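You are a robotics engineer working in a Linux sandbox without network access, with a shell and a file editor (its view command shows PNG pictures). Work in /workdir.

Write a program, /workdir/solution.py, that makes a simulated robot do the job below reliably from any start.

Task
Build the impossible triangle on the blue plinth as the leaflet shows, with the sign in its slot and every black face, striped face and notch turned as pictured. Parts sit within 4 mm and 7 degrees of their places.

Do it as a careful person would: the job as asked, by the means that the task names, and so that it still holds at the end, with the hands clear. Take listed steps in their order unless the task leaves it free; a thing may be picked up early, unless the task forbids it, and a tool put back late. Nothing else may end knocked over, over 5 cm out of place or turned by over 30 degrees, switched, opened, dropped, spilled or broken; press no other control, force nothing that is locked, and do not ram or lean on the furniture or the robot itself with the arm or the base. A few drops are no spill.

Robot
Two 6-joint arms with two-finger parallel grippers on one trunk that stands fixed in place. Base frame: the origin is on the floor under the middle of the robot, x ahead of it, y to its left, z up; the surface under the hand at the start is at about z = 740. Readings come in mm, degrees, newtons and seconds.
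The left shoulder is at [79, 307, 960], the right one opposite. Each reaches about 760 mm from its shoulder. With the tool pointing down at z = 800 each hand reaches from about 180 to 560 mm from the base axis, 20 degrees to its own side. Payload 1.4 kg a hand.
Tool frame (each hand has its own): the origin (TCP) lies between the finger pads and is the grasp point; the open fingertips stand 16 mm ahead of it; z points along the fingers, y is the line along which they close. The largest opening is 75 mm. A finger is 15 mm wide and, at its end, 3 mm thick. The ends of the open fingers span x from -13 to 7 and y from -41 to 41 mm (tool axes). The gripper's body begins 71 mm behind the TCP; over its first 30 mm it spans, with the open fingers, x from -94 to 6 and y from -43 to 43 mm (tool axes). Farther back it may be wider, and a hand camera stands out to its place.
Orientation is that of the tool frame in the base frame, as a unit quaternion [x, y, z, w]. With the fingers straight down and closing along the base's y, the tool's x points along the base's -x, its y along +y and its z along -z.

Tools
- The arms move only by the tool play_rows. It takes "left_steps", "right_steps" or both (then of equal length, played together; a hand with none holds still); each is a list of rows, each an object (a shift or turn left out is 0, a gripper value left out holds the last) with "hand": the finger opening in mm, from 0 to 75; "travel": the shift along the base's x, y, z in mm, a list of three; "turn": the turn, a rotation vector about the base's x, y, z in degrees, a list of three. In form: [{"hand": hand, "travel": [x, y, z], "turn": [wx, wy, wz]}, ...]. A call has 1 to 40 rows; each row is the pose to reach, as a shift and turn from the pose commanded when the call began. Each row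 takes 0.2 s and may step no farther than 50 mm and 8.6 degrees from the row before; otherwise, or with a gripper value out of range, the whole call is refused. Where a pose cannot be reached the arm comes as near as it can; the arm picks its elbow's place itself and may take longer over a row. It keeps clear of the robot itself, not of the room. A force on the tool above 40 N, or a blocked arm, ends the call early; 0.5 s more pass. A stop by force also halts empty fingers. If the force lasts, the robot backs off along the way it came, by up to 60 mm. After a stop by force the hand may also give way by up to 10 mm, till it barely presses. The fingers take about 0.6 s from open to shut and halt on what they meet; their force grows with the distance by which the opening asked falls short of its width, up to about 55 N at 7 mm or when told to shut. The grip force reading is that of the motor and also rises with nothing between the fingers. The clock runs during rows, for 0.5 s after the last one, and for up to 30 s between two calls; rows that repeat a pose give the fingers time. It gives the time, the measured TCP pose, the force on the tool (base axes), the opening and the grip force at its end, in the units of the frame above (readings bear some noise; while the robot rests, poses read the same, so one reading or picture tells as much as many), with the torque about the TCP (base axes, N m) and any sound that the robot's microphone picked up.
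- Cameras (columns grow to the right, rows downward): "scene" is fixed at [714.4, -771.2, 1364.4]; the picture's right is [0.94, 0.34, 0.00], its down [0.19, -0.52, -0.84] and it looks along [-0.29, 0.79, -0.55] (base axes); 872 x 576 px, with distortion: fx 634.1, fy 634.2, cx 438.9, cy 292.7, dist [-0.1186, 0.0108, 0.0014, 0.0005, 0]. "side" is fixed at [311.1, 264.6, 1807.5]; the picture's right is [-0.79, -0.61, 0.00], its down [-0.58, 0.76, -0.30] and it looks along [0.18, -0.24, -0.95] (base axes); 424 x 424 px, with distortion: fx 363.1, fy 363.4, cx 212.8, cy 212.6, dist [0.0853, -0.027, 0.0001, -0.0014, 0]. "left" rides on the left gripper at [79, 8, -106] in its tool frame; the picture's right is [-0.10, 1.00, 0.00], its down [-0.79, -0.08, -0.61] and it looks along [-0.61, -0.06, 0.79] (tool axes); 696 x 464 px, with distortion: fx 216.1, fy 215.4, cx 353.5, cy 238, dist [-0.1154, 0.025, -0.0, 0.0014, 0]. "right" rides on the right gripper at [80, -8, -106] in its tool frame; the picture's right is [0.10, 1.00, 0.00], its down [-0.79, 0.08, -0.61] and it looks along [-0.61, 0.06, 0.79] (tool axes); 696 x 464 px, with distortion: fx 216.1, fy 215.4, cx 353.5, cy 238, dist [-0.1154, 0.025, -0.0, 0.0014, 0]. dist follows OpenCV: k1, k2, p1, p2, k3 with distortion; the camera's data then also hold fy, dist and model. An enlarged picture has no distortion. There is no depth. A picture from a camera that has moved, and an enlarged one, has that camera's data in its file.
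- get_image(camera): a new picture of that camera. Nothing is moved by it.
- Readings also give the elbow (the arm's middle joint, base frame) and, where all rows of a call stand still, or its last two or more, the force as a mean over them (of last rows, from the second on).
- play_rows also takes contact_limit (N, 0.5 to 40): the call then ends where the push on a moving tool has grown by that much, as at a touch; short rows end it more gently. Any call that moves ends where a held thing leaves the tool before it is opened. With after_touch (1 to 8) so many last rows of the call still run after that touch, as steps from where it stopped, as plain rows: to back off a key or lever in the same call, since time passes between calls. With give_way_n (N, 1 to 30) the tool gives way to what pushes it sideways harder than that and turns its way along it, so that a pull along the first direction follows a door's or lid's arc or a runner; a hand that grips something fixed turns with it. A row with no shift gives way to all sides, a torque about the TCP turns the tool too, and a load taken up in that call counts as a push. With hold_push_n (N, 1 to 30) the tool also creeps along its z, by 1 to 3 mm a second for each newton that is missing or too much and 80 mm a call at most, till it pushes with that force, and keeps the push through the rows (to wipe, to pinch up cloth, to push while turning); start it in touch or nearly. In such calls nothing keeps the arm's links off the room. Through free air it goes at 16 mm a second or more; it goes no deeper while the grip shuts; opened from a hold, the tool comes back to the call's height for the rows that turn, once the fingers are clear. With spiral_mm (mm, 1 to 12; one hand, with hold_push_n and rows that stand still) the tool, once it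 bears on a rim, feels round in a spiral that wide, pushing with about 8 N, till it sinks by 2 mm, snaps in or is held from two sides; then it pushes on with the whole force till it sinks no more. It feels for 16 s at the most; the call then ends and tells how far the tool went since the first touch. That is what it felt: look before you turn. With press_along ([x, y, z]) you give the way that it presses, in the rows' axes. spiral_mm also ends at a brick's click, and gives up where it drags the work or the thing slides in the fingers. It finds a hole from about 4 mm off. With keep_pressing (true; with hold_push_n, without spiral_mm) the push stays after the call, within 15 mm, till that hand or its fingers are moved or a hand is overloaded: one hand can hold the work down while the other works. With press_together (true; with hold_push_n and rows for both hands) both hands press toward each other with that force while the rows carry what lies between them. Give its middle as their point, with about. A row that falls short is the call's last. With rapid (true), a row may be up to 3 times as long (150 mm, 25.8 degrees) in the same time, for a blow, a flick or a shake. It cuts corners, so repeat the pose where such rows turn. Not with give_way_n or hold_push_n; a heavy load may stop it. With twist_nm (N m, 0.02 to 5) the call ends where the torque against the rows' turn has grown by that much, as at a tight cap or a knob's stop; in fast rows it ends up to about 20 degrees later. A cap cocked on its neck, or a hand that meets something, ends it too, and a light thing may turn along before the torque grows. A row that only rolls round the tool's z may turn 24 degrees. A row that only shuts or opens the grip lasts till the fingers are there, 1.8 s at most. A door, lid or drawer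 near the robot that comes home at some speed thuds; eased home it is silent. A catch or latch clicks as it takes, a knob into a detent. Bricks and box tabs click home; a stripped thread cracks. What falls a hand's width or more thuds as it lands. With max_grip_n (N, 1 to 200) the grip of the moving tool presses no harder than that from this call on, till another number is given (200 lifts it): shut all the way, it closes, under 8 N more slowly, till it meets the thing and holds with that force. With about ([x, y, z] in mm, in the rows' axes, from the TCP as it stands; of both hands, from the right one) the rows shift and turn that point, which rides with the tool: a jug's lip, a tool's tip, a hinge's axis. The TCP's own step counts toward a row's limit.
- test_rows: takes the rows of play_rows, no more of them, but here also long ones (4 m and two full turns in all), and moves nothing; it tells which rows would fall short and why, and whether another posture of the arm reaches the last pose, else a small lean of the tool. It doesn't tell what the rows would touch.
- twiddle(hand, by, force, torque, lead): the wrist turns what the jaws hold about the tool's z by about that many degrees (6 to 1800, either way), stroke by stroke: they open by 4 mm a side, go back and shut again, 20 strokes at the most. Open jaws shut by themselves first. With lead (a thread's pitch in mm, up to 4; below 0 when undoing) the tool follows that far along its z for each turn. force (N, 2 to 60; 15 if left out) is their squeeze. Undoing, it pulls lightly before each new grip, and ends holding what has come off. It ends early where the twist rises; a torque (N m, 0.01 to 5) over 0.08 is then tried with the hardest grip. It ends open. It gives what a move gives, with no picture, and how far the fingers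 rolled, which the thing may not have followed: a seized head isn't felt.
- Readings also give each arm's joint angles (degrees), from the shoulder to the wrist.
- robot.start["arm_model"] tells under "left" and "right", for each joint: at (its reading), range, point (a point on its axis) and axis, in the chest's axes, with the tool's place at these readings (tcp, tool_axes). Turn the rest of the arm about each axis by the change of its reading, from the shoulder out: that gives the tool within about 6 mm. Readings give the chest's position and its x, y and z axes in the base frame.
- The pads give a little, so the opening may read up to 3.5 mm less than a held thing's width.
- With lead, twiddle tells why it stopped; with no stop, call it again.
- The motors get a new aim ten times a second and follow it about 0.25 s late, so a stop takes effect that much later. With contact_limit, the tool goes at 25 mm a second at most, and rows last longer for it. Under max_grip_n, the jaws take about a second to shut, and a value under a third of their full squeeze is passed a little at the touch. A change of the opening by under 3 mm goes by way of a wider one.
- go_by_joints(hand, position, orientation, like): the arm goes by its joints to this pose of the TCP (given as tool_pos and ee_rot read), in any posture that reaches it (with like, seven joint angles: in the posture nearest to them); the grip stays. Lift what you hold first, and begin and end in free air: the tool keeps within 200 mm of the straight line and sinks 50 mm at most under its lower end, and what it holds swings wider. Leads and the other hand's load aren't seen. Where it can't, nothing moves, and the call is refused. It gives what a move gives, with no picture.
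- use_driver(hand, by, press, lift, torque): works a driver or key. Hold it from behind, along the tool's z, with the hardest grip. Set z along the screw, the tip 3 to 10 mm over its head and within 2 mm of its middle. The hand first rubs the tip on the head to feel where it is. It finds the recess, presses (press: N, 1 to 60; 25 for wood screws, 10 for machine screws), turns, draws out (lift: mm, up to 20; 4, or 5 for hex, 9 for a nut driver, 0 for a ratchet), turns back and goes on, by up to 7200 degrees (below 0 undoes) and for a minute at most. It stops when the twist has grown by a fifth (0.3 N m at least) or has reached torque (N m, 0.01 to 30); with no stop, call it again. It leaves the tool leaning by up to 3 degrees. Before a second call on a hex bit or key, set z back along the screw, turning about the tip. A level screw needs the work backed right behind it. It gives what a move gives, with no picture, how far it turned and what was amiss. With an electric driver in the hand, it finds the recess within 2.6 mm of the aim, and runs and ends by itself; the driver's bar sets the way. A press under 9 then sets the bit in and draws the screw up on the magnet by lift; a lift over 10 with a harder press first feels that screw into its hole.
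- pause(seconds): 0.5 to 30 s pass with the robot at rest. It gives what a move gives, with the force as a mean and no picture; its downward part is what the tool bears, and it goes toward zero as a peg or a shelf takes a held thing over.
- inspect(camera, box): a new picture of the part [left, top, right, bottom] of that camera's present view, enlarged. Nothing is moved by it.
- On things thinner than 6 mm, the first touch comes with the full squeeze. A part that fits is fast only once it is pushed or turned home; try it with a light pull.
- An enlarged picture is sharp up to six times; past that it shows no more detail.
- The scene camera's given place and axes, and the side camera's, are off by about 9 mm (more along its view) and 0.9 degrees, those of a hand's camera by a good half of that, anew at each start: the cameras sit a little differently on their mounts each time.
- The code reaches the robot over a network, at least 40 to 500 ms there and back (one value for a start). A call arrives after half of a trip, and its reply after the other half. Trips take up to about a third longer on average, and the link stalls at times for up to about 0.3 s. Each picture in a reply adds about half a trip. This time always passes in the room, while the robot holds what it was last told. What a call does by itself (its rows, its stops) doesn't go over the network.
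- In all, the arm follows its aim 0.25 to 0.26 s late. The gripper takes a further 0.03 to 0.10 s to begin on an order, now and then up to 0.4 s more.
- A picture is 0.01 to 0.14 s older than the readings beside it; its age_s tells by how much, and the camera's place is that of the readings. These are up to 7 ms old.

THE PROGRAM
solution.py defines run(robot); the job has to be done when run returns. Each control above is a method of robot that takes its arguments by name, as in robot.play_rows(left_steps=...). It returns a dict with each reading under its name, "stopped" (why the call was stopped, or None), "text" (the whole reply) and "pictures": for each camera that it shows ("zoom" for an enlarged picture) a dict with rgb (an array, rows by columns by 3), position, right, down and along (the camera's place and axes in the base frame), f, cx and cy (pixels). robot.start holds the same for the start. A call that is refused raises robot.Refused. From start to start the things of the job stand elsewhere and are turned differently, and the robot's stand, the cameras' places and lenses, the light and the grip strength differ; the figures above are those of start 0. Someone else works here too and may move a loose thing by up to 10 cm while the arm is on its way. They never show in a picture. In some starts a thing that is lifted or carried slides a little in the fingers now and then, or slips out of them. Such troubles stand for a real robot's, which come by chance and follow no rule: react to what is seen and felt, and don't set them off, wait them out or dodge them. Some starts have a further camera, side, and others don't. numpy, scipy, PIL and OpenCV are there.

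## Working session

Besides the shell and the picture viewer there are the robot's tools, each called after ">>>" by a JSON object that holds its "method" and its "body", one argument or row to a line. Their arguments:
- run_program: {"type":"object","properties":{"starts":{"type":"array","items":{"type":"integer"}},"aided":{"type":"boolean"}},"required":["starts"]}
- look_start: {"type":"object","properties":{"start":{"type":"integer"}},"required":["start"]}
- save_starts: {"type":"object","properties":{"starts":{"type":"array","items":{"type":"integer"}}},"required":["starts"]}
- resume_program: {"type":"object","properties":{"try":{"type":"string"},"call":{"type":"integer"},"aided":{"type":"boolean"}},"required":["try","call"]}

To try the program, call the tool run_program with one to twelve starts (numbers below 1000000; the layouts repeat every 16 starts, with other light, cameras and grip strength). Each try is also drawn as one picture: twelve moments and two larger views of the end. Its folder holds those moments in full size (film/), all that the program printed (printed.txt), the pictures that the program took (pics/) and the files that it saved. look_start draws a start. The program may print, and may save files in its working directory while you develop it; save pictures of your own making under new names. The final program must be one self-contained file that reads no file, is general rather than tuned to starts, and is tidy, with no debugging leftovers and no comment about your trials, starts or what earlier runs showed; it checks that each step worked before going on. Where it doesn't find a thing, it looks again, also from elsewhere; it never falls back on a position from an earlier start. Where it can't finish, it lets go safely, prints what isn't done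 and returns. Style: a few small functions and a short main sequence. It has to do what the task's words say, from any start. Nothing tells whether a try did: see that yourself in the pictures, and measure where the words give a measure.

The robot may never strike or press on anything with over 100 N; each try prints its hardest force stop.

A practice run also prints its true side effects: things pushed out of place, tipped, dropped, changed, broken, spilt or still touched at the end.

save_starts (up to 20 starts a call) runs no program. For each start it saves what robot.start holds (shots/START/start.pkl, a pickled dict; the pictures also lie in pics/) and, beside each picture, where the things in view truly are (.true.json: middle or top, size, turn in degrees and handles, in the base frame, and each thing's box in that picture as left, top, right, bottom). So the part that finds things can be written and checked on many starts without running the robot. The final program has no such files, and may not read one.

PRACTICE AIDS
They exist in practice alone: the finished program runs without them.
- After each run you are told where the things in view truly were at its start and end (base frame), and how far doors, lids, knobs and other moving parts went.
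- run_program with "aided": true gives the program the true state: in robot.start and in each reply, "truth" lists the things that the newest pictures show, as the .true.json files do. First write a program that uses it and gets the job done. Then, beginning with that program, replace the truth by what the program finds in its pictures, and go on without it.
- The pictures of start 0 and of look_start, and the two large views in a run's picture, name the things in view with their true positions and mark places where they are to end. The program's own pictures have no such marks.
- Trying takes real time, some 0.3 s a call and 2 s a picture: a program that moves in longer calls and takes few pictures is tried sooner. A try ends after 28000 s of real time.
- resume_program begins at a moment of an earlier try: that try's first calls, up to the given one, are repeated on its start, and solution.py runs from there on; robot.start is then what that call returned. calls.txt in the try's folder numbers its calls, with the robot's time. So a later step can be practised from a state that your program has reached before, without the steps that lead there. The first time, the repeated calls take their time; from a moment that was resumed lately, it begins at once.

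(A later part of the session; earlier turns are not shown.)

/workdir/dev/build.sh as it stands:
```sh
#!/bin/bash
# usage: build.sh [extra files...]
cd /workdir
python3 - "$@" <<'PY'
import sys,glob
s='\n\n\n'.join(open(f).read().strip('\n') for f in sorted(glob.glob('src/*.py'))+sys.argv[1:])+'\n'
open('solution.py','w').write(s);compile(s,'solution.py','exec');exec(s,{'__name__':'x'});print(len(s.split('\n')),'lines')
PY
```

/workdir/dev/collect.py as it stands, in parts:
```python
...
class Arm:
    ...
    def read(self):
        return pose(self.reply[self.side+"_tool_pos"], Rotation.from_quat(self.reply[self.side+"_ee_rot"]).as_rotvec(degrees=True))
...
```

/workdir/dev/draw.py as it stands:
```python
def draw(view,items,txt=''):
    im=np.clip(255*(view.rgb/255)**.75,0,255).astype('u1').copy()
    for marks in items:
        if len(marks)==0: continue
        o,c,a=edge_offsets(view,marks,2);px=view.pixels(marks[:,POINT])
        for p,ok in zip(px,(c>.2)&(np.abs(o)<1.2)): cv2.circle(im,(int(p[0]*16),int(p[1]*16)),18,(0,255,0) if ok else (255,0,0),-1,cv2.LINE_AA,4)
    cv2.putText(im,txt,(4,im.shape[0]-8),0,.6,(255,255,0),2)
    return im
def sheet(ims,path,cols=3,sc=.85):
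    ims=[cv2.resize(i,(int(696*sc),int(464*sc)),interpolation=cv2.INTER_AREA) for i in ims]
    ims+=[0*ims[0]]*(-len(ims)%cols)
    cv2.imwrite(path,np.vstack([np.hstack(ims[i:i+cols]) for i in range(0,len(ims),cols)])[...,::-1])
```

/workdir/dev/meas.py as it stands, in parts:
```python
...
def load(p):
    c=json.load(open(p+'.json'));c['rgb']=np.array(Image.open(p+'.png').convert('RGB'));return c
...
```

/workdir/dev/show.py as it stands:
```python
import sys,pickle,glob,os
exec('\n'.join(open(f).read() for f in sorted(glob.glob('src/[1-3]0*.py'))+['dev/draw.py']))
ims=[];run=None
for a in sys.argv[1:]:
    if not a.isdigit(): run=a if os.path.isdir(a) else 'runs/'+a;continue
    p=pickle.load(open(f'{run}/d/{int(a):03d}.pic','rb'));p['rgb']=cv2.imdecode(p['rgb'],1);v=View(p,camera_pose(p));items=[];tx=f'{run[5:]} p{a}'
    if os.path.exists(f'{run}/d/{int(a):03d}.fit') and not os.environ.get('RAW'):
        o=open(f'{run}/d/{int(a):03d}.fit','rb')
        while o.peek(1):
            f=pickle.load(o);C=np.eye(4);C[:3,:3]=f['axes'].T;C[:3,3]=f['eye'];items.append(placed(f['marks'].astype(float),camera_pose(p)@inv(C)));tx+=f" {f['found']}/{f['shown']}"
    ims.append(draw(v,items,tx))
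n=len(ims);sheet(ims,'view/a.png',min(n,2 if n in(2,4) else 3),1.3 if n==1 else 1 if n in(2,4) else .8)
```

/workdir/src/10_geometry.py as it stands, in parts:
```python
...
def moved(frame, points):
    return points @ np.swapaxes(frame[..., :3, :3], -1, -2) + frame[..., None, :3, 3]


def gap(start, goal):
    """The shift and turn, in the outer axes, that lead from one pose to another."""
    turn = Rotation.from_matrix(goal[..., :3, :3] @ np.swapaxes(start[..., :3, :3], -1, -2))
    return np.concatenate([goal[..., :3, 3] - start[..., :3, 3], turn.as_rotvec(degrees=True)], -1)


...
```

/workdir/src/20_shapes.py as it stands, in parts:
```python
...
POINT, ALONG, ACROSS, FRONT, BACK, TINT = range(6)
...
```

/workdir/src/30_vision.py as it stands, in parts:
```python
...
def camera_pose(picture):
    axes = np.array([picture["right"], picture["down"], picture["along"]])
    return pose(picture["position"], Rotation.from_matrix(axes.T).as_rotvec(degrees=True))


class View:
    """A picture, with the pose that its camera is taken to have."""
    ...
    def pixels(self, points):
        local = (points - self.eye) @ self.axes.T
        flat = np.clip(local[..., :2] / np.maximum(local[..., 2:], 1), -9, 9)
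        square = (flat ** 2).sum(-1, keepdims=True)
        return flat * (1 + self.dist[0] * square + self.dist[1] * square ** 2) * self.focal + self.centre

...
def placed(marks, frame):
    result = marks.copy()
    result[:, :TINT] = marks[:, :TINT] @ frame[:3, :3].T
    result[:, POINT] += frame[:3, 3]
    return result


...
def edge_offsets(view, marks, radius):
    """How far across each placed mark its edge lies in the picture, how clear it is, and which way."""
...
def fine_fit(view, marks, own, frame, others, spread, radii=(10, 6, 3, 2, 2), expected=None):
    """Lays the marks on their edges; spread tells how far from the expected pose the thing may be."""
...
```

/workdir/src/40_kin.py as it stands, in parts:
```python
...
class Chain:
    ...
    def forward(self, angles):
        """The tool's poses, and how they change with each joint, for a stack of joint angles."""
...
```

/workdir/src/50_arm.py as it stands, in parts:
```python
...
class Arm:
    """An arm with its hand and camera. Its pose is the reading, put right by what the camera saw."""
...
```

```bash
cd /workdir; cut -c1-200 runs/010_start6/log.txt | head -90; grep -v ' fit ' runs/010_start7/log.txt | cut -c1-200 | head -40
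```

```text
    1 c2   p1       fit 118 118 118 1.00 [ 3.4 -2.0 -1.7  0.2  0.2 -0.1]
    4 c4   p2       fit 118 114 118 0.97 [-7.0 -8.0  6.0  0.1  0.2  0.2]
    4 c4   p2   GRASP sign right merit -11.5 lean 15 w 50.0 from [ 571.9 -302.4  768.0] to [ 48.0  66.0   4.0] cpu 0.2
    7 c6   p3       fit 1592 202 210 0.96 [ 6.7  0.2 -0.7  0.5 -2.5  1.1]
    7 c6   p3       fit 288 40 40 1.00 [ 0.6 -0.1 -0.6 -0.2 -0.2 -0.2]
   10 c8   p4       fit 1592 203 216 0.94 [-0.6 -1.7  0.9 -0.1  0.1 -0.1]
   14 c10  p5       fit 1592 197 209 0.94 [-0.5  0.9 -0.5 -0.1  0.1  0.1]
   16 c12  p6       fit 1592 190 207 0.92 [ 0.3 -0.7  0.0 -0.1 -0.0 -0.1]
   20 c15  p7       fit 288 52 52 1.00 [ 0.2 -0.2  2.5  1.0 -5.7  0.1]
   25 c17  p8       fit 754 117 117 1.00 [-4.2  8.4  1.4  1.5  1.5  1.5]
   26 c19  p9       fit 754 115 115 1.00 [-0.1  0.6  0.5  0.1 -0.1 -0.0]
   26 c19  p9       fit 288 52 52 1.00 [ 0.3  0.2  0.0  0.3  1.1 -0.4]
   26 c19  p9      hover  corner [-22.1  -7.7   7.5] tilt [10.1  8.0 -1.5] lag [14.1 12.0 34.6  3.2 -2.0  1.0] slip [ 0.0  0.0  0.0  0.0  0.0  0.0]
   28 c21  p10      fit 754 121 121 1.00 [ 1.0 -1.3 -0.5  0.0  0.1 -0.2]
   28 c21  p10      fit 288 52 52 1.00 [ 0.1  0.1  0.0 -0.4  0.3 -0.5]
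   28 c21  p10     hover  corner [-18.1  -0.6  16.4] tilt [ 9.5  7.8 -0.5] lag [23.3 16.8 25.8  4.8 -3.4  1.2] slip [ 0.0  0.0  0.0 -0.0 -0.0  0.0]
   31 c23  p11      fit 754 117 117 1.00 [ 0.4 -0.3  0.7 -0.0 -0.2 -0.0]
   31 c23  p11      fit 288 52 52 1.00 [-0.0  0.0  0.0 -0.1 -0.3 -0.2]
   31 c23  p11     hover  corner [-12.6  -1.3   6.2] tilt [ 8.2  7.0  0.0] lag [28.1 19.2 26.6  5.3 -4.4  1.0] slip [ 0.0 -0.0 -0.0  0.0  0.0 -0.0]
   34 c25  p12      fit 754 125 125 1.00 [ 0.7 -0.2 -0.6 -0.1 -0.1  0.0]
   34 c25  p12      fit 288 52 52 1.00 [-0.3  0.2  0.3  0.1 -0.3  0.5]
   34 c25  p12     hover  corner [-6.4 -0.8 10.6] tilt [ 6.8  6.9  0.5] lag [27.7 18.7 24.9  5.2 -4.5  1.0] slip [ 0.0  0.0  0.0 -0.0 -0.0 -0.0]
   36 c27  p13      fit 754 104 104 1.00 [ 0.3  0.3  0.0  0.1 -0.1 -0.0]
   36 c27  p13      fit 288 45 45 1.00 [-0.1  0.1  0.1  0.5 -0.3  0.5]
   36 c27  p13     land   corner [-5.1 -1.5 -1.2] tilt [ 6.1  6.7  0.6] lag [26.9 17.7 20.6  4.8 -4.2  1.0] slip [ 0.1 -0.1 -0.1 -0.6  0.2 -0.3]
   38 c29  p14      fit 754 90 102 0.88 [24.9 17.8  2.3 -0.2  0.3  1.3]
   38 c29  p14      fit 288 25 25 1.00 [-0.0 -0.2 -0.1  0.1  0.2 -0.6]
   38 c29  p14     slide  corner [-0.2 -2.3 -9.8] tilt [ 1.4  7.7 -1.1] lag [  5.4  12.2  26.5   3.0   0.7   0.2] slip [-0.1 -0.1  0.1  0.3  0.2  0.5]
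   40 c31  p15      fit 754 105 105 1.00 [ 1.0  1.3  0.4  0.5 -0.7  0.5]
   40 c31  p15      fit 288 22 22 1.00 [-0.3  0.0  0.3  0.4  0.1 -0.2]
   40 c31  p15     right  corner [  0.0  -0.8 -12.7] tilt [ 0.4  0.3 -0.2] lag [26.9 23.8 23.2  7.0 -4.3  0.7] slip [ 0.1 -0.2 -0.3 -0.1  0.4  0.2]
   42 c33  p16      fit 754 104 105 0.99 [-1.1 -1.5 -1.3 -0.1 -0.1 -0.1]
   42 c33  p16      fit 288 22 22 1.00 [-0.3  0.0  0.3  0.4  0.1 -0.2]
   42 c33  p16     press  corner [  0.0  -0.7 -12.9] tilt [ 0.4  0.3 -0.1] lag [28.2 20.3 13.0  5.7 -3.9  1.1] slip [ 0.1 -0.2 -0.4 -0.1  0.4  0.2]
   47 c37  p17      fit 898 106 133 0.80 [-8.4 -6.7  0.1 -0.3  0.5 -3.1]
   47 c37  p17      fit 288 40 40 1.00 [-0.3 -1.5  1.5  3.1 -3.6 -1.0]
   47 c37  p17  placed [ 1.0  1.1  1.5 -0.8  4.7 -1.0]
   47 c37  p17  GRASP socket cube left merit -6.6 lean 10 w 32.0 from [ 492.4  390.0  792.0] to [ 66.0 -66.0  28.0] cpu 0.3
   56 c40  p18      fit 1676 249 337 0.74 [ 0.1  1.3 -0.8  0.9 -0.2 -1.3]
   56 c40  p18      fit 444 114 148 0.77 [-1.0  0.6  1.5  0.3  0.2  0.3]
   59 c42  p19      fit 1676 246 286 0.86 [-0.4  1.3 -0.2  0.0  0.2  0.1]
   62 c44  p20      fit 1676 221 272 0.81 [-0.1  0.7  0.4  0.1 -0.1  0.1]
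   65 c46  p21      fit 1676 219 250 0.88 [ 0.1  0.1 -0.1 -0.1 -0.0 -0.0]
   69 c49  p22      fit 444 125 146 0.86 [-0.5  0.1 -0.1 -0.1 -0.1 -0.1]
   73 c51  p23      fit 898 199 230 0.87 [-19.8 -27.8   2.6  -1.4  -0.4 -12.6]
   77 c53  p24      fit 898 189 220 0.86 [ 0.9 -0.1  0.3 -0.1 -0.1  0.1]
   77 c53  p24      fit 444 118 146 0.81 [-0.0  0.0  0.1 -0.0 -0.1 -0.2]
   77 c53  p24     hover  corner [-5.5  0.1  7.4] tilt [ 7.6  6.4 -0.2] lag [ 0.7 -1.3  1.8 -0.3 -0.4  0.1] slip [ 0.0 -0.0  0.0  0.0 -0.0  0.0]
   80 c55  p25      fit 898 187 218 0.86 [-0.2 -0.6 -0.1  0.0 -0.0 -0.1]
   80 c55  p25      fit 444 119 146 0.82 [ 0.0  0.0 -0.0  0.0 -0.0  0.0]
   80 c55  p25     hover  corner [-3.1 -3.6  8.1] tilt [ 7.2  7.1  0.1] lag [ 0.6 -0.4  1.8 -0.2 -0.6  0.1] slip [ 0.0  0.0  0.0 -0.0 -0.0  0.0]
   82 c57  p26      fit 898 190 223 0.85 [-0.5 -0.3 -0.1  0.0  0.0 -0.0]
   82 c57  p26      fit 444 120 142 0.85 [-0.0  0.1  0.0  0.1 -0.0 -0.0]
   82 c57  p26     land   corner [-0.5 -5.9 -0.6] tilt [ 6.4  7.6  0.0] lag [-1.7  1.4 -3.5  0.3  0.1  0.1] slip [ 0.1  0.0 -0.0 -0.0  0.1  0.0]
   84 c59  p27      fit 898 189 224 0.84 [ 1.7  2.3 -0.2  0.1 -0.1  0.2]
   84 c59  p27      fit 444 120 142 0.85 [-0.0  0.1  0.1  0.1 -0.0 -0.1]
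   84 c59  p27     slide  corner [ 0.1 -1.2 -1.2] tilt [ 7.5  8.1 -0.4] lag [ 2.5  5.4 -4.5  1.0 -0.7  0.3] slip [ 0.1  0.0 -0.1 -0.0  0.1  0.1]
   86 c61  p28      fit 898 200 231 0.87 [-0.3 -0.6  0.8  0.1  0.2 -0.1]
   86 c61  p28      fit 444 114 136 0.84 [-0.1 -0.0  0.1 -0.3  0.1 -0.1]
   86 c61  p28     right  corner [-0.2  0.3 -8.6] tilt [ 0.5  0.8 -0.2] lag [ 3.5  4.4 -2.6  1.5 -1.5  0.3] slip [-0.0 -0.1 -0.1  0.3 -0.3  0.1]
   88 c63  p29      fit 898 196 227 0.86 [-0.7 -1.2 -0.4 -0.1  0.1 -0.1]
   88 c63  p29      fit 444 109 134 0.81 [-0.1 -0.0  0.1 -0.4  0.1 -0.1]
   88 c63  p29     press  corner [ -0.1   0.2 -13.7] tilt [ 0.0  0.5  0.2] lag [ 1.4  0.0 -8.8 -0.2 -0.6 -0.1] slip [-0.0 -0.1 -0.1  0.2 -0.3  0.0]
   90 c64  p29  drag [-78.2   0.0   0.0   0.0   0.0  27.7] [ 0.0  0.0  0.0 -0.0  0.0  0.0] [ 0.0  0.0  0.0  0.0  0.0  0.0]
   93 c66  p30      fit 898 48 233 0.21 [-17.1 -15.1  -1.9  -0.1   3.5   2.5]
   93 c66  p30  Traceback (most recent call last):
  File "solution.py", line 794, in run
    try: _run(Spy(robot));log('END');print('ran to end, robot time',DBG.t,'real %.0f cpu %.0f'%(time.time()-t,time.process_time()))
         ~~~~^^^^^^^^^^^^
  File "solution.py", line 737, in run
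    drag(grasp, plinth, pose((440, home[1, 3], BOARD_TOP), -135 * Z))
    ~~~~^^^^^^^^^^^^^^^^^^^^^^^^^^^^^^^^^^^^^^^^^^^^^^^^^^^^^^^^^^^^^
  File "solution.py", line 708, in drag
    arm.look(board)
    ~~~~~~~~^^^^^^^
  File "solution.py", line 554, in look
    raise Trouble(f"the {board.pattern.name} is not where it was")
<run_path>.Trouble: the plinth is not where it was

    6 c4   p2   GRASP sign right merit -13.1 lean 20 w 6.0 from [ 461.5 -209.7  768.0] to [ 48.0  66.0   4.0] cpu 0.2
   33 c19  p9      hover  corner [-10.7  -2.5  20.0] tilt [ 5.0  6.7 -0.1] lag [-0.4 -1.0 -0.2 -0.3  0.3 -0.0] slip [ 0.0  0.0 -0.0  0.0  0.0  0.0]
   36 c21  p10     hover  corner [-5.3 -1.6  6.5] tilt [ 6.1  6.8  0.0] lag [ 0.3 -0.6  3.5 -0.1  0.2 -0.2] slip [-0.0  0.0 -0.0  0.0  0.0 -0.0]
   38 c23  p11     land   corner [-9.1 -2.0  2.3] tilt [ 6.9  6.9  0.2] lag [-2.5 -0.9 -3.9 -0.3  0.7 -0.2] slip [ 0.1 -0.0 -0.2  0.0  0.7  0.0]
   40 c25  p12     slide  corner [ 1.6  0.1 -4.0] tilt [ 9.4  7.5  1.0] lag [-2.5 -6.8 -0.1 -0.8  0.5 -0.6] slip [ 1.4  0.2 -1.4 -0.3 -1.8 -0.5]
   42 c27  p13     right  corner [ 2.0  0.7 -2.8] tilt [ 1.2  1.4  0.6] lag [-2.6 -5.8 -9.9 -1.8  0.4 -0.1] slip [ 1.8  0.2 -1.3 -0.3 -1.5 -0.4]
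   44 c29  p14     press  corner [  3.5   0.2 -11.6] tilt [ 1.9  0.9 -0.1] lag [ -0.4  -0.1 -12.5  -0.4   0.2  -0.1] slip [ 1.5  0.2 -1.1 -0.2 -1.7 -0.2]
   50 c32  p15     hover  corner [-10.2  -0.7  17.7] tilt [ 6.8  6.3  0.5] lag [ 0.7 -0.4  3.5 -0.0 -0.1 -0.0] slip [-0.0  0.0  0.0  0.0 -0.0 -0.0]
   52 c34  p16     hover  corner [-9.3 -1.7 10.1] tilt [ 6.9  7.0  0.1] lag [ 0.0 -0.7  1.8 -0.1  0.2 -0.1] slip [ 0.0 -0.0  0.0  0.0 -0.0  0.0]
   55 c36  p17     hover  corner [-5.8 -2.6  7.5] tilt [ 6.7  7.1  0.5] lag [ 0.1 -0.8  2.8 -0.1  0.1 -0.2] slip [-0.0  0.0  0.0 -0.0 -0.0 -0.0]
   57 c38  p18     land   corner [-10.0  -2.1   4.0] tilt [ 7.8  7.1 -0.1] lag [-2.6 -2.1 -6.9 -0.6  0.9 -0.3] slip [ 0.1 -0.1 -0.2  0.2  0.2  0.2]
   59 c40  p19     slide  corner [ 1.5 -0.1 -5.1] tilt [ 9.6  7.5  0.5] lag [-2.5 -6.6 -0.1 -0.9  0.8 -0.4] slip [ 1.4  0.0 -1.3 -0.1 -1.7 -0.1]
   61 c42  p20     right  corner [ 1.8  0.6 -4.8] tilt [ 1.8  1.3  0.2] lag [-2.5 -5.4 -8.9 -1.8  0.6 -0.2] slip [ 1.7 -0.0 -1.3 -0.1 -1.9  0.0]
   63 c44  p21     press  corner [  3.5   0.1 -11.6] tilt [ 2.2  0.5 -0.3] lag [ -0.2  -0.4 -13.5  -0.2   0.2  -0.1] slip [ 1.7 -0.0 -1.3  0.1 -2.1 -0.1]
   69 c47  p22     hover  corner [-18.0   0.1  24.0] tilt [ 8.9  6.2  0.7] lag [-0.2 -0.7  2.8  0.1  0.1 -0.3] slip [ 0.0  0.0 -0.0 -0.0  0.0  0.0]
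   71 c49  p23     hover  corner [-9.2 -2.6 12.3] tilt [ 7.3  7.1  0.1] lag [-1.0 -0.5 -2.2 -0.3  0.6 -0.1] slip [-0.0 -0.0 -0.0 -0.0 -0.0 -0.0]
   74 c51  p24     hover  corner [-6.4 -2.4  8.3] tilt [ 6.9  6.9 -0.2] lag [-0.9 -1.3 -2.1 -0.2  0.6 -0.3] slip [ 0.0  0.0  0.0 -0.0 -0.0 -0.0]
   76 c53  p25     land   corner [-9.7 -2.4  2.2] tilt [ 7.3  7.1  0.0] lag [-4.1 -2.8 -9.5 -0.6  1.3 -0.1] slip [ 0.1  0.0 -0.3 -0.1  0.5 -0.0]
   78 c55  p26     slide  corner [-1.8  0.1 -1.6] tilt [ 9.6  7.7  0.7] lag [-6.7 -7.9 -8.1 -1.6  1.8 -0.3] slip [ 1.5  0.1 -1.2 -0.1 -0.9 -0.4]
   80 c57  p27     right  corner [ 2.0  0.6 -3.2] tilt [ 1.2  1.5  0.6] lag [ -3.4  -5.7 -14.6  -1.9   1.0   0.0] slip [ 1.9  0.2 -1.5 -0.4 -1.4 -0.4]
   82 c59  p28     press  corner [  3.3   0.2 -11.8] tilt [ 1.7  0.9  0.0] lag [ -1.2  -0.4 -17.5  -0.4   0.7  -0.1] slip [ 1.5  0.2 -1.2 -0.3 -1.6 -0.4]
   87 c63  p29  placed [-0.3  0.1  1.7 -0.7  0.4  0.7]
   87 c63  p29  GRASP socket cube left merit -6.6 lean 10 w 32.0 from [ 512.2  321.0  792.0] to [ 66.0 -66.0  28.0] cpu 0.3
  112 c77  p35     hover  corner [-4.8 -2.6 12.1] tilt [ 7.7  7.3 -0.5] lag [ 0.8 -0.2  1.0  0.1 -0.1  0.1] slip [ 0.0  0.0  0.0  0.0  0.0 -0.0]
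  114 c79  p36     land   corner [-1.4 -3.6 -0.6] tilt [ 6.7  7.6 -0.0] lag [-0.1 -0.0 -4.0  0.4  0.3  0.2] slip [ 0.1  0.0 -0.2 -0.0 -0.0  0.1]
  116 c81  p37     slide  corner [ 0.3 -1.4 -1.1] tilt [ 7.4  7.9 -0.5] lag [ 2.6  5.6 -5.4  1.0 -0.1  0.4] slip [ 0.1  0.0 -0.1 -0.0  0.0  0.1]
  118 c83  p38     right  corner [ 0.2  0.4 -9.4] tilt [-0.2  1.2 -0.3] lag [ 2.8  4.3 -3.3  1.6 -0.7  0.6] slip [ 0.0 -0.1 -0.1  0.1 -0.1  0.2]
  121 c85  p39     press  corner [  0.2   0.2 -13.6] tilt [-0.4  1.1  0.0] lag [  1.7   0.4 -10.6   0.3  -0.1   0.2] slip [ 0.1 -0.0 -0.2  0.2 -0.1  0.1]
  122 c86  p39  drag [-104.3    0.0    0.0    0.0    0.0   25.2] [ 0.0  0.0  0.0  0.0  0.0  0.0] [ 0.0  0.0  0.0  0.0  0.0  0.0]
  126 c88  p40  Traceback (most recent call last):
  File "solution.py", line 794, in run
    try: _run(Spy(robot));log('END');print('ran to end, robot time',DBG.t,'real %.0f cpu %.0f'%(time.time()-t,time.process_time()))
         ~~~~^^^^^^^^^^^^
  File "solution.py", line 737, in run
    drag(grasp, plinth, pose((440, home[1, 3], BOARD_TOP), -135 * Z))
    ~~~~^^^^^^^^^^^^^^^^^^^^^^^^^^^^^^^^^^^^^^^^^^^^^^^^^^^^^^^^^^^^^
  File "solution.py", line 708, in drag
    arm.look(board)
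    ~~~~~~~~^^^^^^^
  File "solution.py", line 554, in look
```

```bash
cd /workdir && grep -v ' fit ' runs/010_start1/log.txt | cut -c1-150 | head -12;grep -v ' fit ' runs/010_start4/log.txt | cut -c1-150 | awk 'NR<8 || /GRASP|placed/ || NR>30' | head -40; python3 dev/show.py 010_start6 7 12 010_start7 7 10 14 36; ls runs/010_start6/film
```

```text
    5 c4   p2   GRASP sign right merit -10.7 lean 15 w 6.0 from [ 515.0 -226.2  768.0] to [ 48.0  66.0   4.0] cpu 0.2
   35 c19  p9      hover  corner [-1.1 -0.8  4.1] tilt [ 2.8  6.5  0.3] lag [ 1.4  0.5  3.8  0.0 -0.1 -0.1] slip [-0.0  0.0  0.0 -0.0 -0.0 -0.0]
   38 c21  p10     hover  corner [-2.8  0.3  2.1] tilt [ 4.5  6.6 -0.8] lag [ 2.4  2.6 10.6  0.8 -0.9  0.0] slip [ 0.0 -0.0  0.0 -0.0  0.0 -0.0]
   41 c23  p11     hover  corner [-9.0 -5.3  9.2] tilt [ 9.2  7.7 -0.1] lag [ 1.9  0.4  8.7  0.3 -0.8 -0.3] slip [ 0.0 -0.0  0.0 -0.0 -0.0  0.0]
   44 c25  p12     hover  corner [-7.1 -3.5 12.9] tilt [ 6.9  6.8  0.0] lag [ 1.9 -0.5  3.8  0.1 -0.3 -0.0] slip [ 0.0  0.0 -0.0 -0.0 -0.0  0.0]
   47 c27  p13     land   corner [-7.7 -3.3  4.2] tilt [ 7.4  7.3  0.1] lag [ 0.5 -1.4 -5.6 -0.3  0.1 -0.1] slip [ 0.3 -0.1 -0.7  0.0  0.2  0.0]
   50 c29  p14     slide  corner [-8.4 -2.7  3.4] tilt [ 10.9   8.9   1.0] lag [ -7.7 -11.7  -7.7  -2.2   1.8  -0.5] slip [ 0.4  0.2 -1.0 -0.2 -1.2 -0
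   52 c31  p15     right  corner [ 2.8  0.3 -1.8] tilt [ 2.4  1.3  1.0] lag [-0.4 -5.6 -6.6 -1.8  0.0 -0.1] slip [ 2.0  0.5 -1.8 -0.9 -1.9 -0.8]
   55 c33  p16     press  corner [ 2.2  0.4 -2.1] tilt [ 2.7  0.4  1.3] lag [  2.2   0.4 -17.5  -0.0  -0.0  -0.1] slip [ 2.0  0.5 -1.8 -0.9 -1.9 -0.9]
   60 c36  p17     hover  corner [-6.4 -1.2  9.6] tilt [ 5.9  6.9  0.1] lag [ 2.5  0.3  8.6  0.4 -0.6 -0.0] slip [-0.0 -0.0  0.0 -0.0  0.0  0.0]
   63 c38  p18     land   corner [-8.6 -2.2  4.5] tilt [ 7.0  7.2 -0.4] lag [-0.0 -1.1 -0.9  0.0 -0.2 -0.1] slip [ 0.3 -0.2 -0.7  0.2  0.5  0.3]
   66 c40  p19     slide  corner [ 0.0  0.2 -2.5] tilt [ 9.5  8.3  0.8] lag [-2.1 -5.2  3.0 -0.9  0.4 -0.2] slip [ 1.2  0.2 -0.8 -0.5 -1.1 -0.4]
    5 c4   p2   GRASP sign right merit -13.7 lean 35 w 50.0 from [ 568.7 -333.2  768.0] to [ 48.0  66.0   4.0] cpu 0.2
   43 c23  p11     hover  corner [-6.9 -4.5 11.8] tilt [ 6.6  7.8 -2.2] lag [-0.4 -0.6  0.1  0.1  0.1  0.2] slip [ 0.0  0.0  0.0  0.0  0.0 -0.0]
   47 c25  p12     hover  corner [-4.1 -0.9  1.0] tilt [ 5.7  7.1  1.3] lag [ 1.9  0.1  7.4  0.4 -0.5  0.1] slip [ 0.0  0.0  0.0  0.0 -0.0  0.0]
   50 c27  p13     hover  corner [-6.5 -1.5  7.7] tilt [ 7.3  5.6  0.0] lag [ 2.1  0.2  7.8  0.4 -0.4  0.1] slip [-0.0  0.0  0.0  0.0 -0.0 -0.0]
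   53 c29  p14     land   corner [-10.5  -5.8   4.9] tilt [ 8.1  7.0 -0.4] lag [-2.3 -1.7 -3.0 -0.5  0.5  0.3] slip [-0.1  0.0 -0.1  0.3  0.3  0.1]
   56 c31  p15     slide  corner [-0.6 -2.7 -6.5] tilt [ 9.1  4.0  2.3] lag [-6.0 -0.7  5.9 -0.1  0.9  0.7] slip [ 0.3 -0.1 -0.1 -2.2  4.1 -1.2]
   59 c33  p16     right  corner [-2.1  4.7 -0.0] tilt [ 0.5 -4.9  2.9] lag [-2.0 -2.2 -6.1 -0.1  0.8  0.2] slip [ 0.9 -0.1 -0.6 -1.6  4.6 -2.0]
  154 c86  p40     hover  corner [-6.1 -3.1 10.3] tilt [ 6.7  8.0 -2.6] lag [-0.1 -1.1  7.1  0.1 -0.3  0.2] slip [ 0.0 -0.0  0.0  0.0  0.0 -0.0]
  157 c88  p41     hover  corner [-6.4 -2.3  7.3] tilt [ 6.9  5.6  2.3] lag [ 0.2 -0.7  7.9  0.4 -0.4  0.0] slip [ 0.0  0.0  0.0  0.0 -0.0  0.0]
  161 c90  p42     hover  corner [-6.8 -1.5 11.5] tilt [ 7.0  9.1 -2.3] lag [ 0.1 -1.0  4.6  0.1 -0.3  0.1] slip [ 0.0  0.0  0.0 -0.0  0.0 -0.0]
  165 c92  p43     hover  corner [-7.2 -3.6  8.7] tilt [ 7.6  5.2  2.0] lag [-0.6 -1.3  3.6  0.0  0.0  0.3] slip [ 0.0 -0.0  0.0 -0.0  0.0 -0.0]
  171 c95  p44     land   corner [-6.7 -2.7 -1.6] tilt [ 6.4  7.6 -1.8] lag [-1.8 -0.2 -1.8  0.1  0.2  0.2] slip [ 0.4 -0.1 -0.6  1.5 -0.4  1.2]
  174 c97  p45     slide  corner [-0.7 -2.8 -8.0] tilt [ 8.5  4.7  1.7] lag [-9.1 -1.8  1.7 -0.3  1.5  0.7] slip [ 0.4 -0.1 -0.3 -1.4  3.5 -0.9]
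  177 c99  p46     right  corner [ 0.4 -0.6 -6.1] tilt [-0.2 -2.0  0.3] lag [-6.1 -0.2 -5.4  0.2  1.7  0.6] slip [ 1.3 -0.1 -1.2 -0.1  2.6 -0.1]
  180 c101 p47     press  corner [ -0.2  -2.1 -14.1] tilt [-0.0  1.5  0.6] lag [-2.9  1.2 -9.0  0.7  0.6  0.2] slip [ 1.0 -0.1 -1.2 -0.4 -0.6 -0.2]
  187 c105 p48  placed [-0.2  0.4 -0.4 -0.3 -0.3 -0.5]
  187 c105 p48  GRASP socket cube right merit -6.7 lean 10 w 32.0 from [ 510.6 -283.5  792.0] to [ 66.0 -66.0  28.0] cpu 0.4
  218 c120 p55     hover  corner [-8.3 -4.0 18.6] tilt [ 8.2  6.8  0.9] lag [-1.6 -1.7 -2.2 -0.4  0.3  0.1] slip [ 0.0  0.0  0.0  0.0 -0.0  0.0]
  222 c122 p56     hover  corner [-1.5 -3.5  7.8] tilt [ 6.7  7.2 -0.1] lag [-0.4 -0.8 -2.4 -0.2 -0.1  0.2] slip [ 0.0  0.0  0.0  0.0  0.0  0.0]
  225 c124 p57     land   corner [-5.5 -1.1 -0.8] tilt [ 7.6  6.6 -0.0] lag [-2.6 -1.7 -7.2 -0.5  0.5  0.2] slip [ 0.1 -0.0 -0.2 -0.0 -0.0 -0.0]
  228 c126 p58     slide  corner [-5.3 -0.7 -1.1] tilt [ 8.8  7.8  0.6] lag [ -1.8 -10.0  -8.3  -2.0   0.4  -0.1] slip [ 0.1  0.0 -0.1 -0.0  0.0 -0.0]
  231 c128 p59     right  corner [  0.6   0.1 -11.1] tilt [ 0.4  0.7  0.3] lag [-0.0 -6.1 -5.4 -1.8 -0.6 -0.2] slip [ 0.1 -0.0 -0.2 -0.0  0.0  0.1]
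  234 c130 p60     press  corner [  0.6   0.1 -13.9] tilt [ 0.5  0.5 -0.1] lag [ -0.0  -0.5 -13.9  -0.5  -0.1   0.1] slip [ 0.1 -0.0 -0.2 -0.0  0.0  0
  237 c131 p60  drag [-91.0   0.0   0.0   0.0   0.0 -12.7] [ 0.0  0.0  0.0  0.0  0.0 -0.0] [ 0.0  0.0  0.0  0.0  0.0  0.0]
  241 c133 p61  Traceback (most recent call last):
  File "solution.py", line 794, in run
    try: _run(Spy(robot));log('END');print('ran to end, robot time',DBG.t,'real %.0f cpu %.0f'%(time.time()-t,time.process_time()))
         ~~~~^^^^^^^^^^^^
  File "solution.py", line 737, in run
    drag(grasp, plinth, pose((440, home[1, 3], BOARD_TOP), -135 * Z))
    ~~~~^^^^^^^^^^^^^^^^^^^^^^^^^^^^^^^^^^^^^^^^^^^^^^^^^^^^^^^^^^^^^
  File "solution.py", line 708, in drag
    arm.look(board)
    ~~~~~~~~^^^^^^^
  File "solution.py", line 554, in look
    raise Trouble(f"the {board.pattern.name} is not where it was")
<run_path>.Trouble: the plinth is not where it was

00_0s.png
01_7s.png
02_20s.png
03_26s.png
04_31s.png
05_44s.png
06_52s.png
07_65s.png
08_73s.png
09_80s.png
10_93s.png
11_93s.png
```

View /workdir/view/a.png

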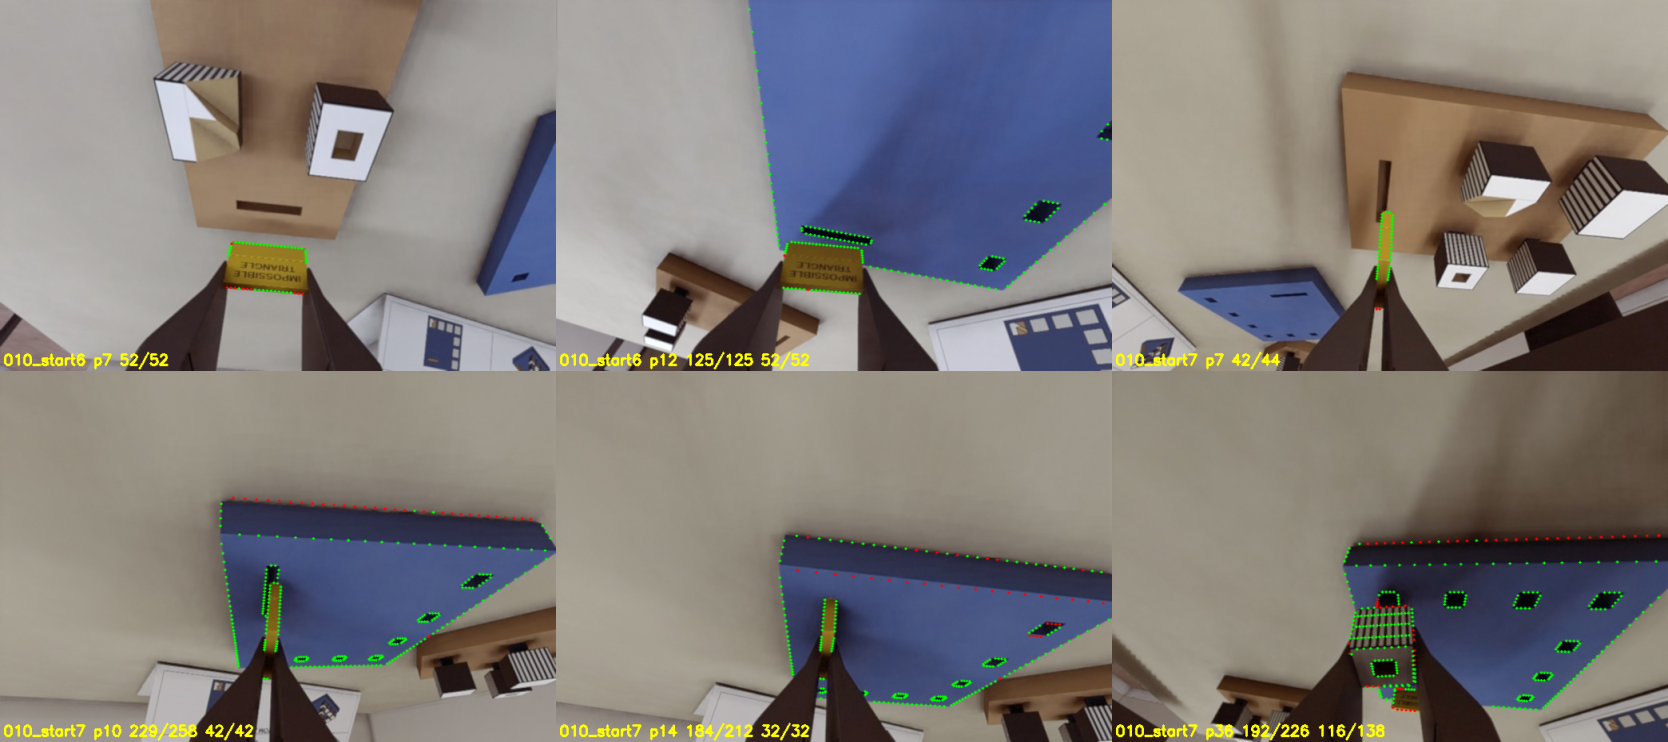

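View /workdir/runs/010_start1/film.png

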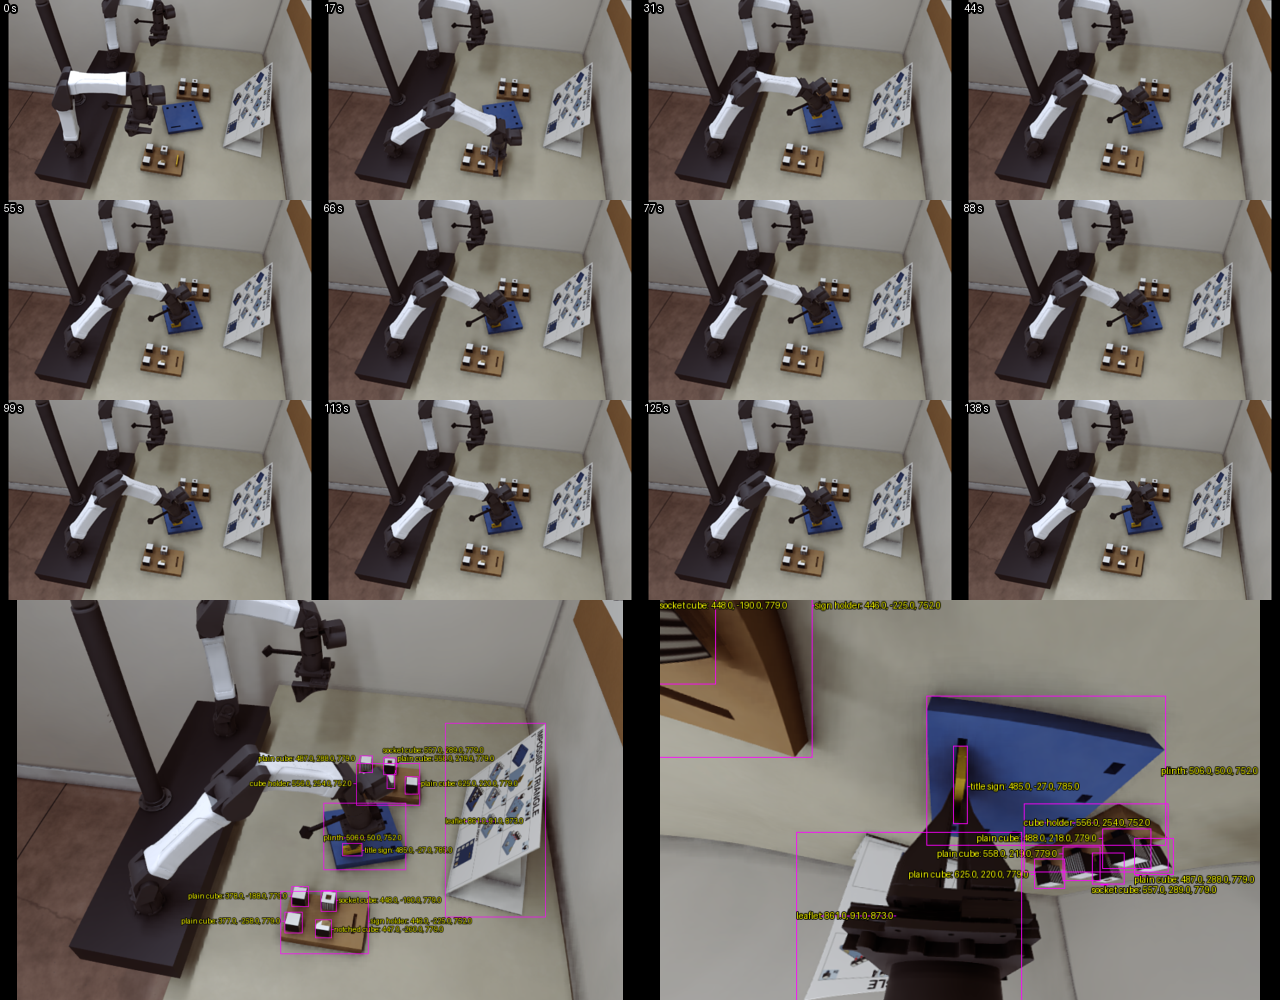

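```bash
cd /workdir && cat > dev/crop.py <<'EOF'
import sys,pickle,glob,os
exec('\n'.join(open(f).read() for f in sorted(glob.glob('src/[1-3]0*.py'))+['dev/draw.py']))
ims=[]
for a in sys.argv[1:]:
    run,n,x,y,w=a.split(',');run='runs/'+run;n,x,y,w=int(n),int(x),int(y),int(w);k=600/w
    p=pickle.load(open(f'{run}/d/{n:03d}.pic','rb'));p['rgb']=cv2.imdecode(p['rgb'],1);v=View(p,camera_pose(p))
    A=np.array([[k,0,300-k*x],[0,k,300-k*y]]);im=cv2.warpAffine((255*(p['rgb']/255)**.6).astype('u1'),A,(600,600),flags=2)
    if os.path.exists(f'{run}/d/{n:03d}.fit') and not os.environ.get('RAW'):
      o=open(f'{run}/d/{n:03d}.fit','rb')
      while o.peek(1):
        f=pickle.load(o);C=np.eye(4);C[:3,:3]=f['axes'].T;C[:3,3]=f['eye']
        for q in v.pixels(moved(camera_pose(p)@inv(C),f['marks'][:,0].astype(float)))*k+A[:,2]: cv2.circle(im,(int(q[0]*16),int(q[1]*16)),20,(0,255,0),-1,cv2.LINE_AA,4)
    ims.append(im)
ims+=[0*ims[0]]*(-len(ims)%min(3,len(ims)))
cv2.imwrite('view/a.png',np.vstack([np.hstack(ims[i:i+3]) for i in range(0,len(ims),3)])[...,::-1])
EOF
python3 dev/crop.py 010_start7,10,340,250,220 010_start7,14,345,320,130 010_start7,7,340,320,150 010_start6,12,335,330,130 010_start4,13,335,330,150 010_start7,36,345,340,150; grep -m12 'fit 288' runs/010_start7/log.txt;  grep -m8 'fit 288' runs/010_start1/log.txt
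```

```text
   12 c6   p3       fit 288 58 58 1.00 [ 0.1 -0.0 -0.1 -0.2 -0.0  0.1]
   24 c15  p7       fit 288 42 44 0.95 [-0.1  1.3 -0.2 -1.0 -0.4 -0.4]
   33 c19  p9       fit 288 42 42 1.00 [-0.0 -0.2 -0.1 -1.1  2.7 -0.0]
   36 c21  p10      fit 288 42 42 1.00 [-0.6 -0.4  0.5 -0.3  0.7  0.1]
   38 c23  p11      fit 288 42 42 1.00 [-0.2 -0.1  0.1 -0.3  0.6  0.1]
   40 c25  p12      fit 288 40 40 1.00 [-1.8 -0.7  0.5  0.8 -1.7  0.3]
   42 c27  p13      fit 288 40 40 1.00 [-2.1 -0.8  0.5  0.8 -1.3  0.4]
   44 c29  p14      fit 288 32 32 1.00 [-1.7 -0.6  0.4  0.8 -1.5  0.3]
   50 c32  p15      fit 288 42 42 1.00 [ 0.3  0.2 -0.3 -0.1  0.2  0.0]
   52 c34  p16      fit 288 42 42 1.00 [-0.2 -0.1  0.1 -0.1  0.2 -0.0]
   55 c36  p17      fit 288 43 43 1.00 [-0.2  0.1  0.1 -0.0  0.1  0.4]
   57 c38  p18      fit 288 42 42 1.00 [-0.1 -0.2  0.1 -0.1  0.2 -0.3]
   10 c6   p3       fit 288 58 58 1.00 [ 0.2 -0.2  0.3 -0.0 -0.1  0.0]
   25 c15  p7       fit 288 44 44 1.00 [ 0.1  0.9 -1.2 -3.5  0.1 -0.3]
   35 c19  p9       fit 288 44 44 1.00 [-0.9 -0.6  1.1 -1.2  3.1  0.7]
   38 c21  p10      fit 288 41 42 0.98 [-0.2 -0.4  0.1 -0.6  1.4 -0.4]
   41 c23  p11      fit 288 42 42 1.00 [ 0.7  0.3 -0.3  0.8 -1.8 -0.5]
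   44 c25  p12      fit 288 41 42 0.98 [ 0.1  0.1 -0.2 -0.4  0.6  0.2]
   47 c27  p13      fit 288 41 42 0.98 [-0.5 -0.3  0.4 -0.1  0.1 -0.0]
   50 c29  p14      fit 288 44 44 1.00 [-0.8 -0.3  0.6  0.5 -1.2  0.2]
```

View /workdir/view/a.png

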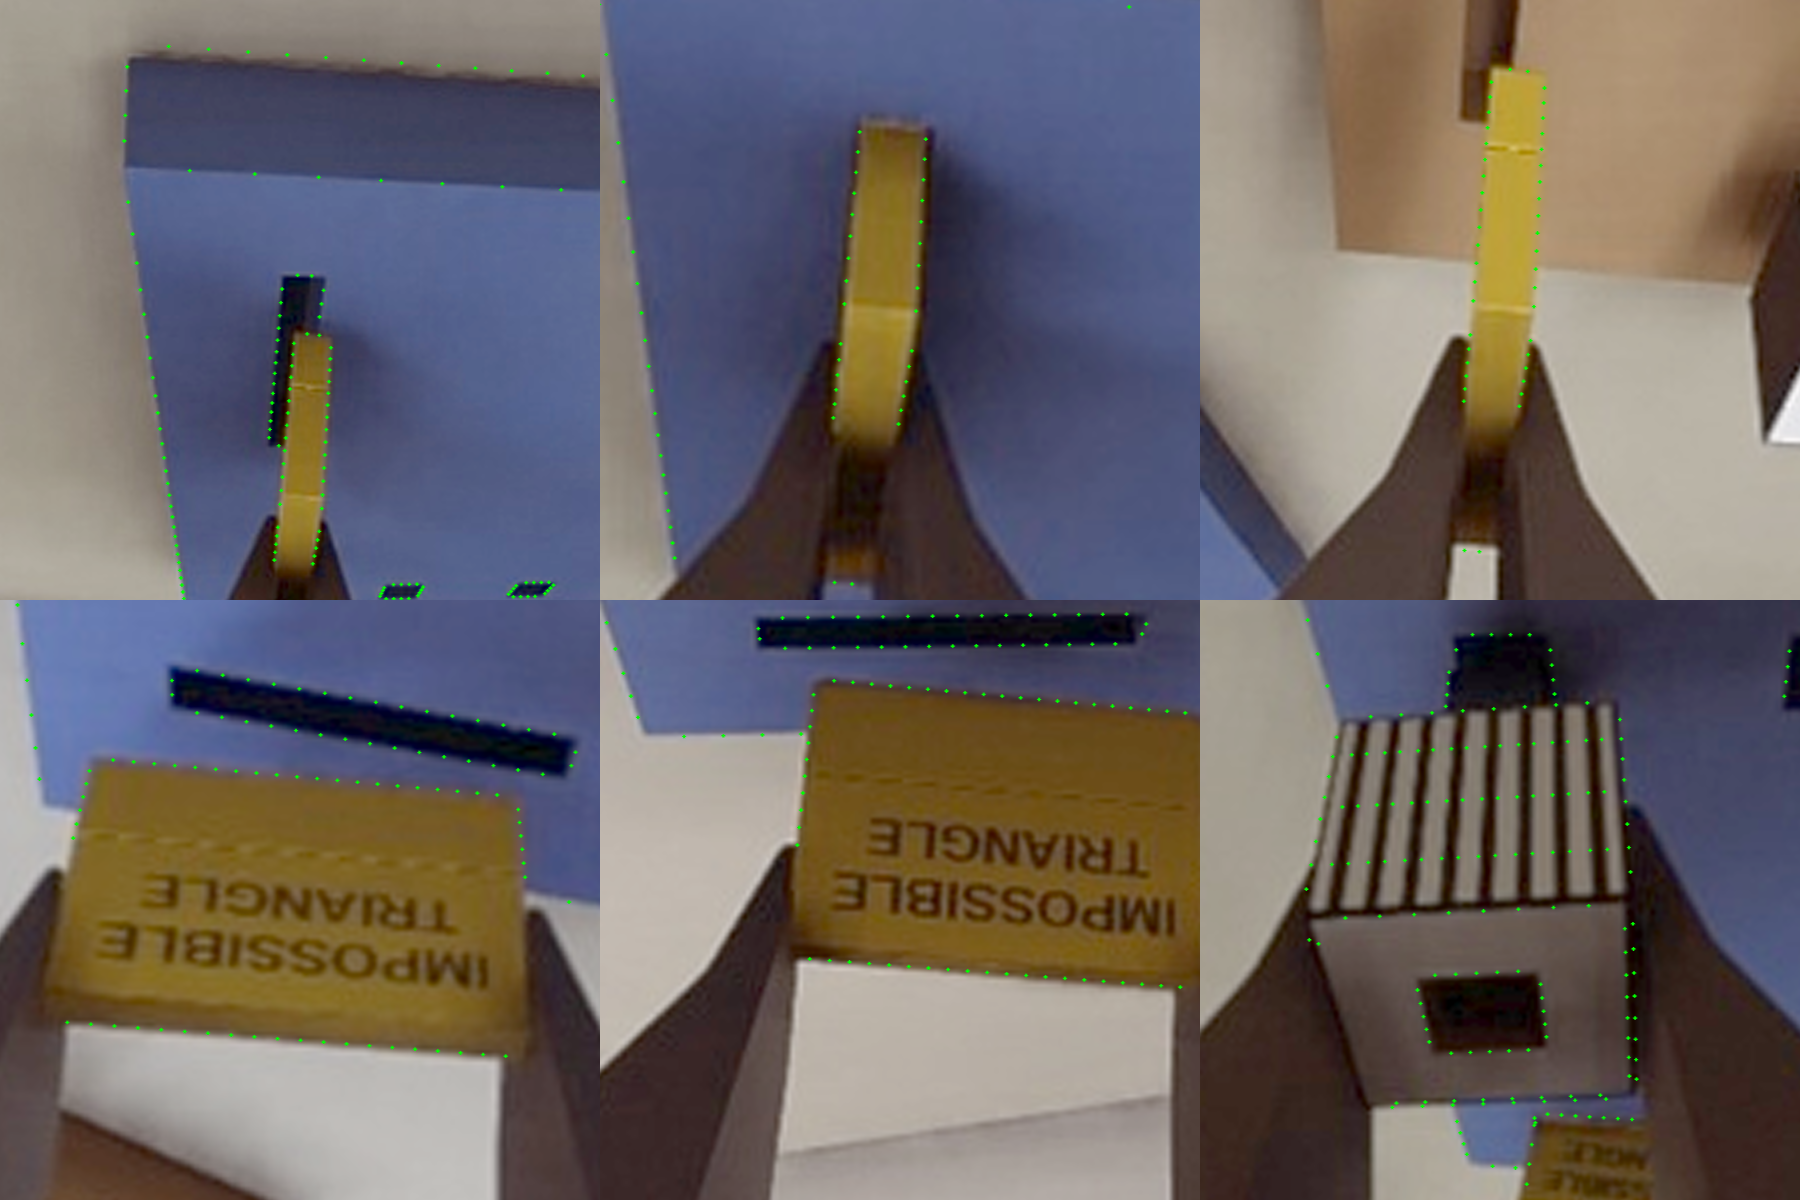

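```bash
cd /workdir && cat > dev/x.py <<'EOF'
def run(robot):
    import pickle
    out=[]
    for side in ('right','left'):
        a=Arm(robot,side)
        for j4 in (-30,0,20,40,60,80):
            for j5 in (40,55,70,90,110,125,140):
                q=np.array([[0,50,55,j4,j5,j6] for j6 in range(-115,116,10)],float)
                T=a.chain.forward(q)[0]
                r=robot.test_rows(**{side+'_steps':[dict(travel=s[:3].tolist(),turn=s[3:].tolist(),hand=60) for s in gap(a.aim,T)]})
                out.append((side,j4,j5,dict(r)))
    pickle.dump(out,open('t.pkl','wb'))
EOF
dev/build.sh dev/x.py; cat > /tmp/a.py <<'EOF'
import sys,pickle,glob,os
exec('\n'.join(open(f).read() for f in sorted(glob.glob('src/[1-3]*.py'))))
np.set_printoptions(precision=2,suppress=True,linewidth=200)
for run in sorted(glob.glob('runs/010*')):
    res={}
    for fn in sorted(glob.glob(run+'/d/*.fit')):
        f=pickle.load(open(fn,'rb'))
        if f['n']<700 or f['found']<.6*f['shown']: continue
        p=pickle.load(open(fn[:-3]+'pic','rb'));p['rgb']=cv2.imdecode(p['rgb'],1);C=np.eye(4);C[:3,:3]=f['axes'].T;C[:3,3]=f['eye'];v=View(p,C)
        m=placed(f['marks'].astype(float),inv(f['pose']));low=m[:,0,2]<-23.9
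        g=fine_fit(v,m[~low],[],f['pose'],[],np.ones(6)*10)
        b=placed(m[low],g.pose)
        if len(b)<8: continue
        b[:,TINT]=(1,0,-1) if f['n']<1200 else (-1,0,1.2)
        o,c,a=edge_offsets(v,b,6);k=((v.pixels(b[:,0]-Z)-v.pixels(b[:,0]))*a).sum(1)
        if (c>.1).sum()>4: res.setdefault(f['n']<1200,[]).append(np.median((o/k)[c>.1]))
    for k in res: print(run,k,np.percentile(res[k],[10,50,90]),len(res[k]))
EOF
python3 /tmp/a.py
```

```text
756 lines
runs/010_start1 False [-1.48 -1.42 -1.17] 4
runs/010_start1 True [-3.19 -2.79 -2.58] 34
runs/010_start4 True [-3.58 -3.25 -3.14] 7
runs/010_start6 True [-3.12 -2.29 -1.93] 7
runs/010_start7 False [-1.35 -1.16 -1.11] 4
runs/010_start7 True [-2.88 -2.69 -2.05] 28
```

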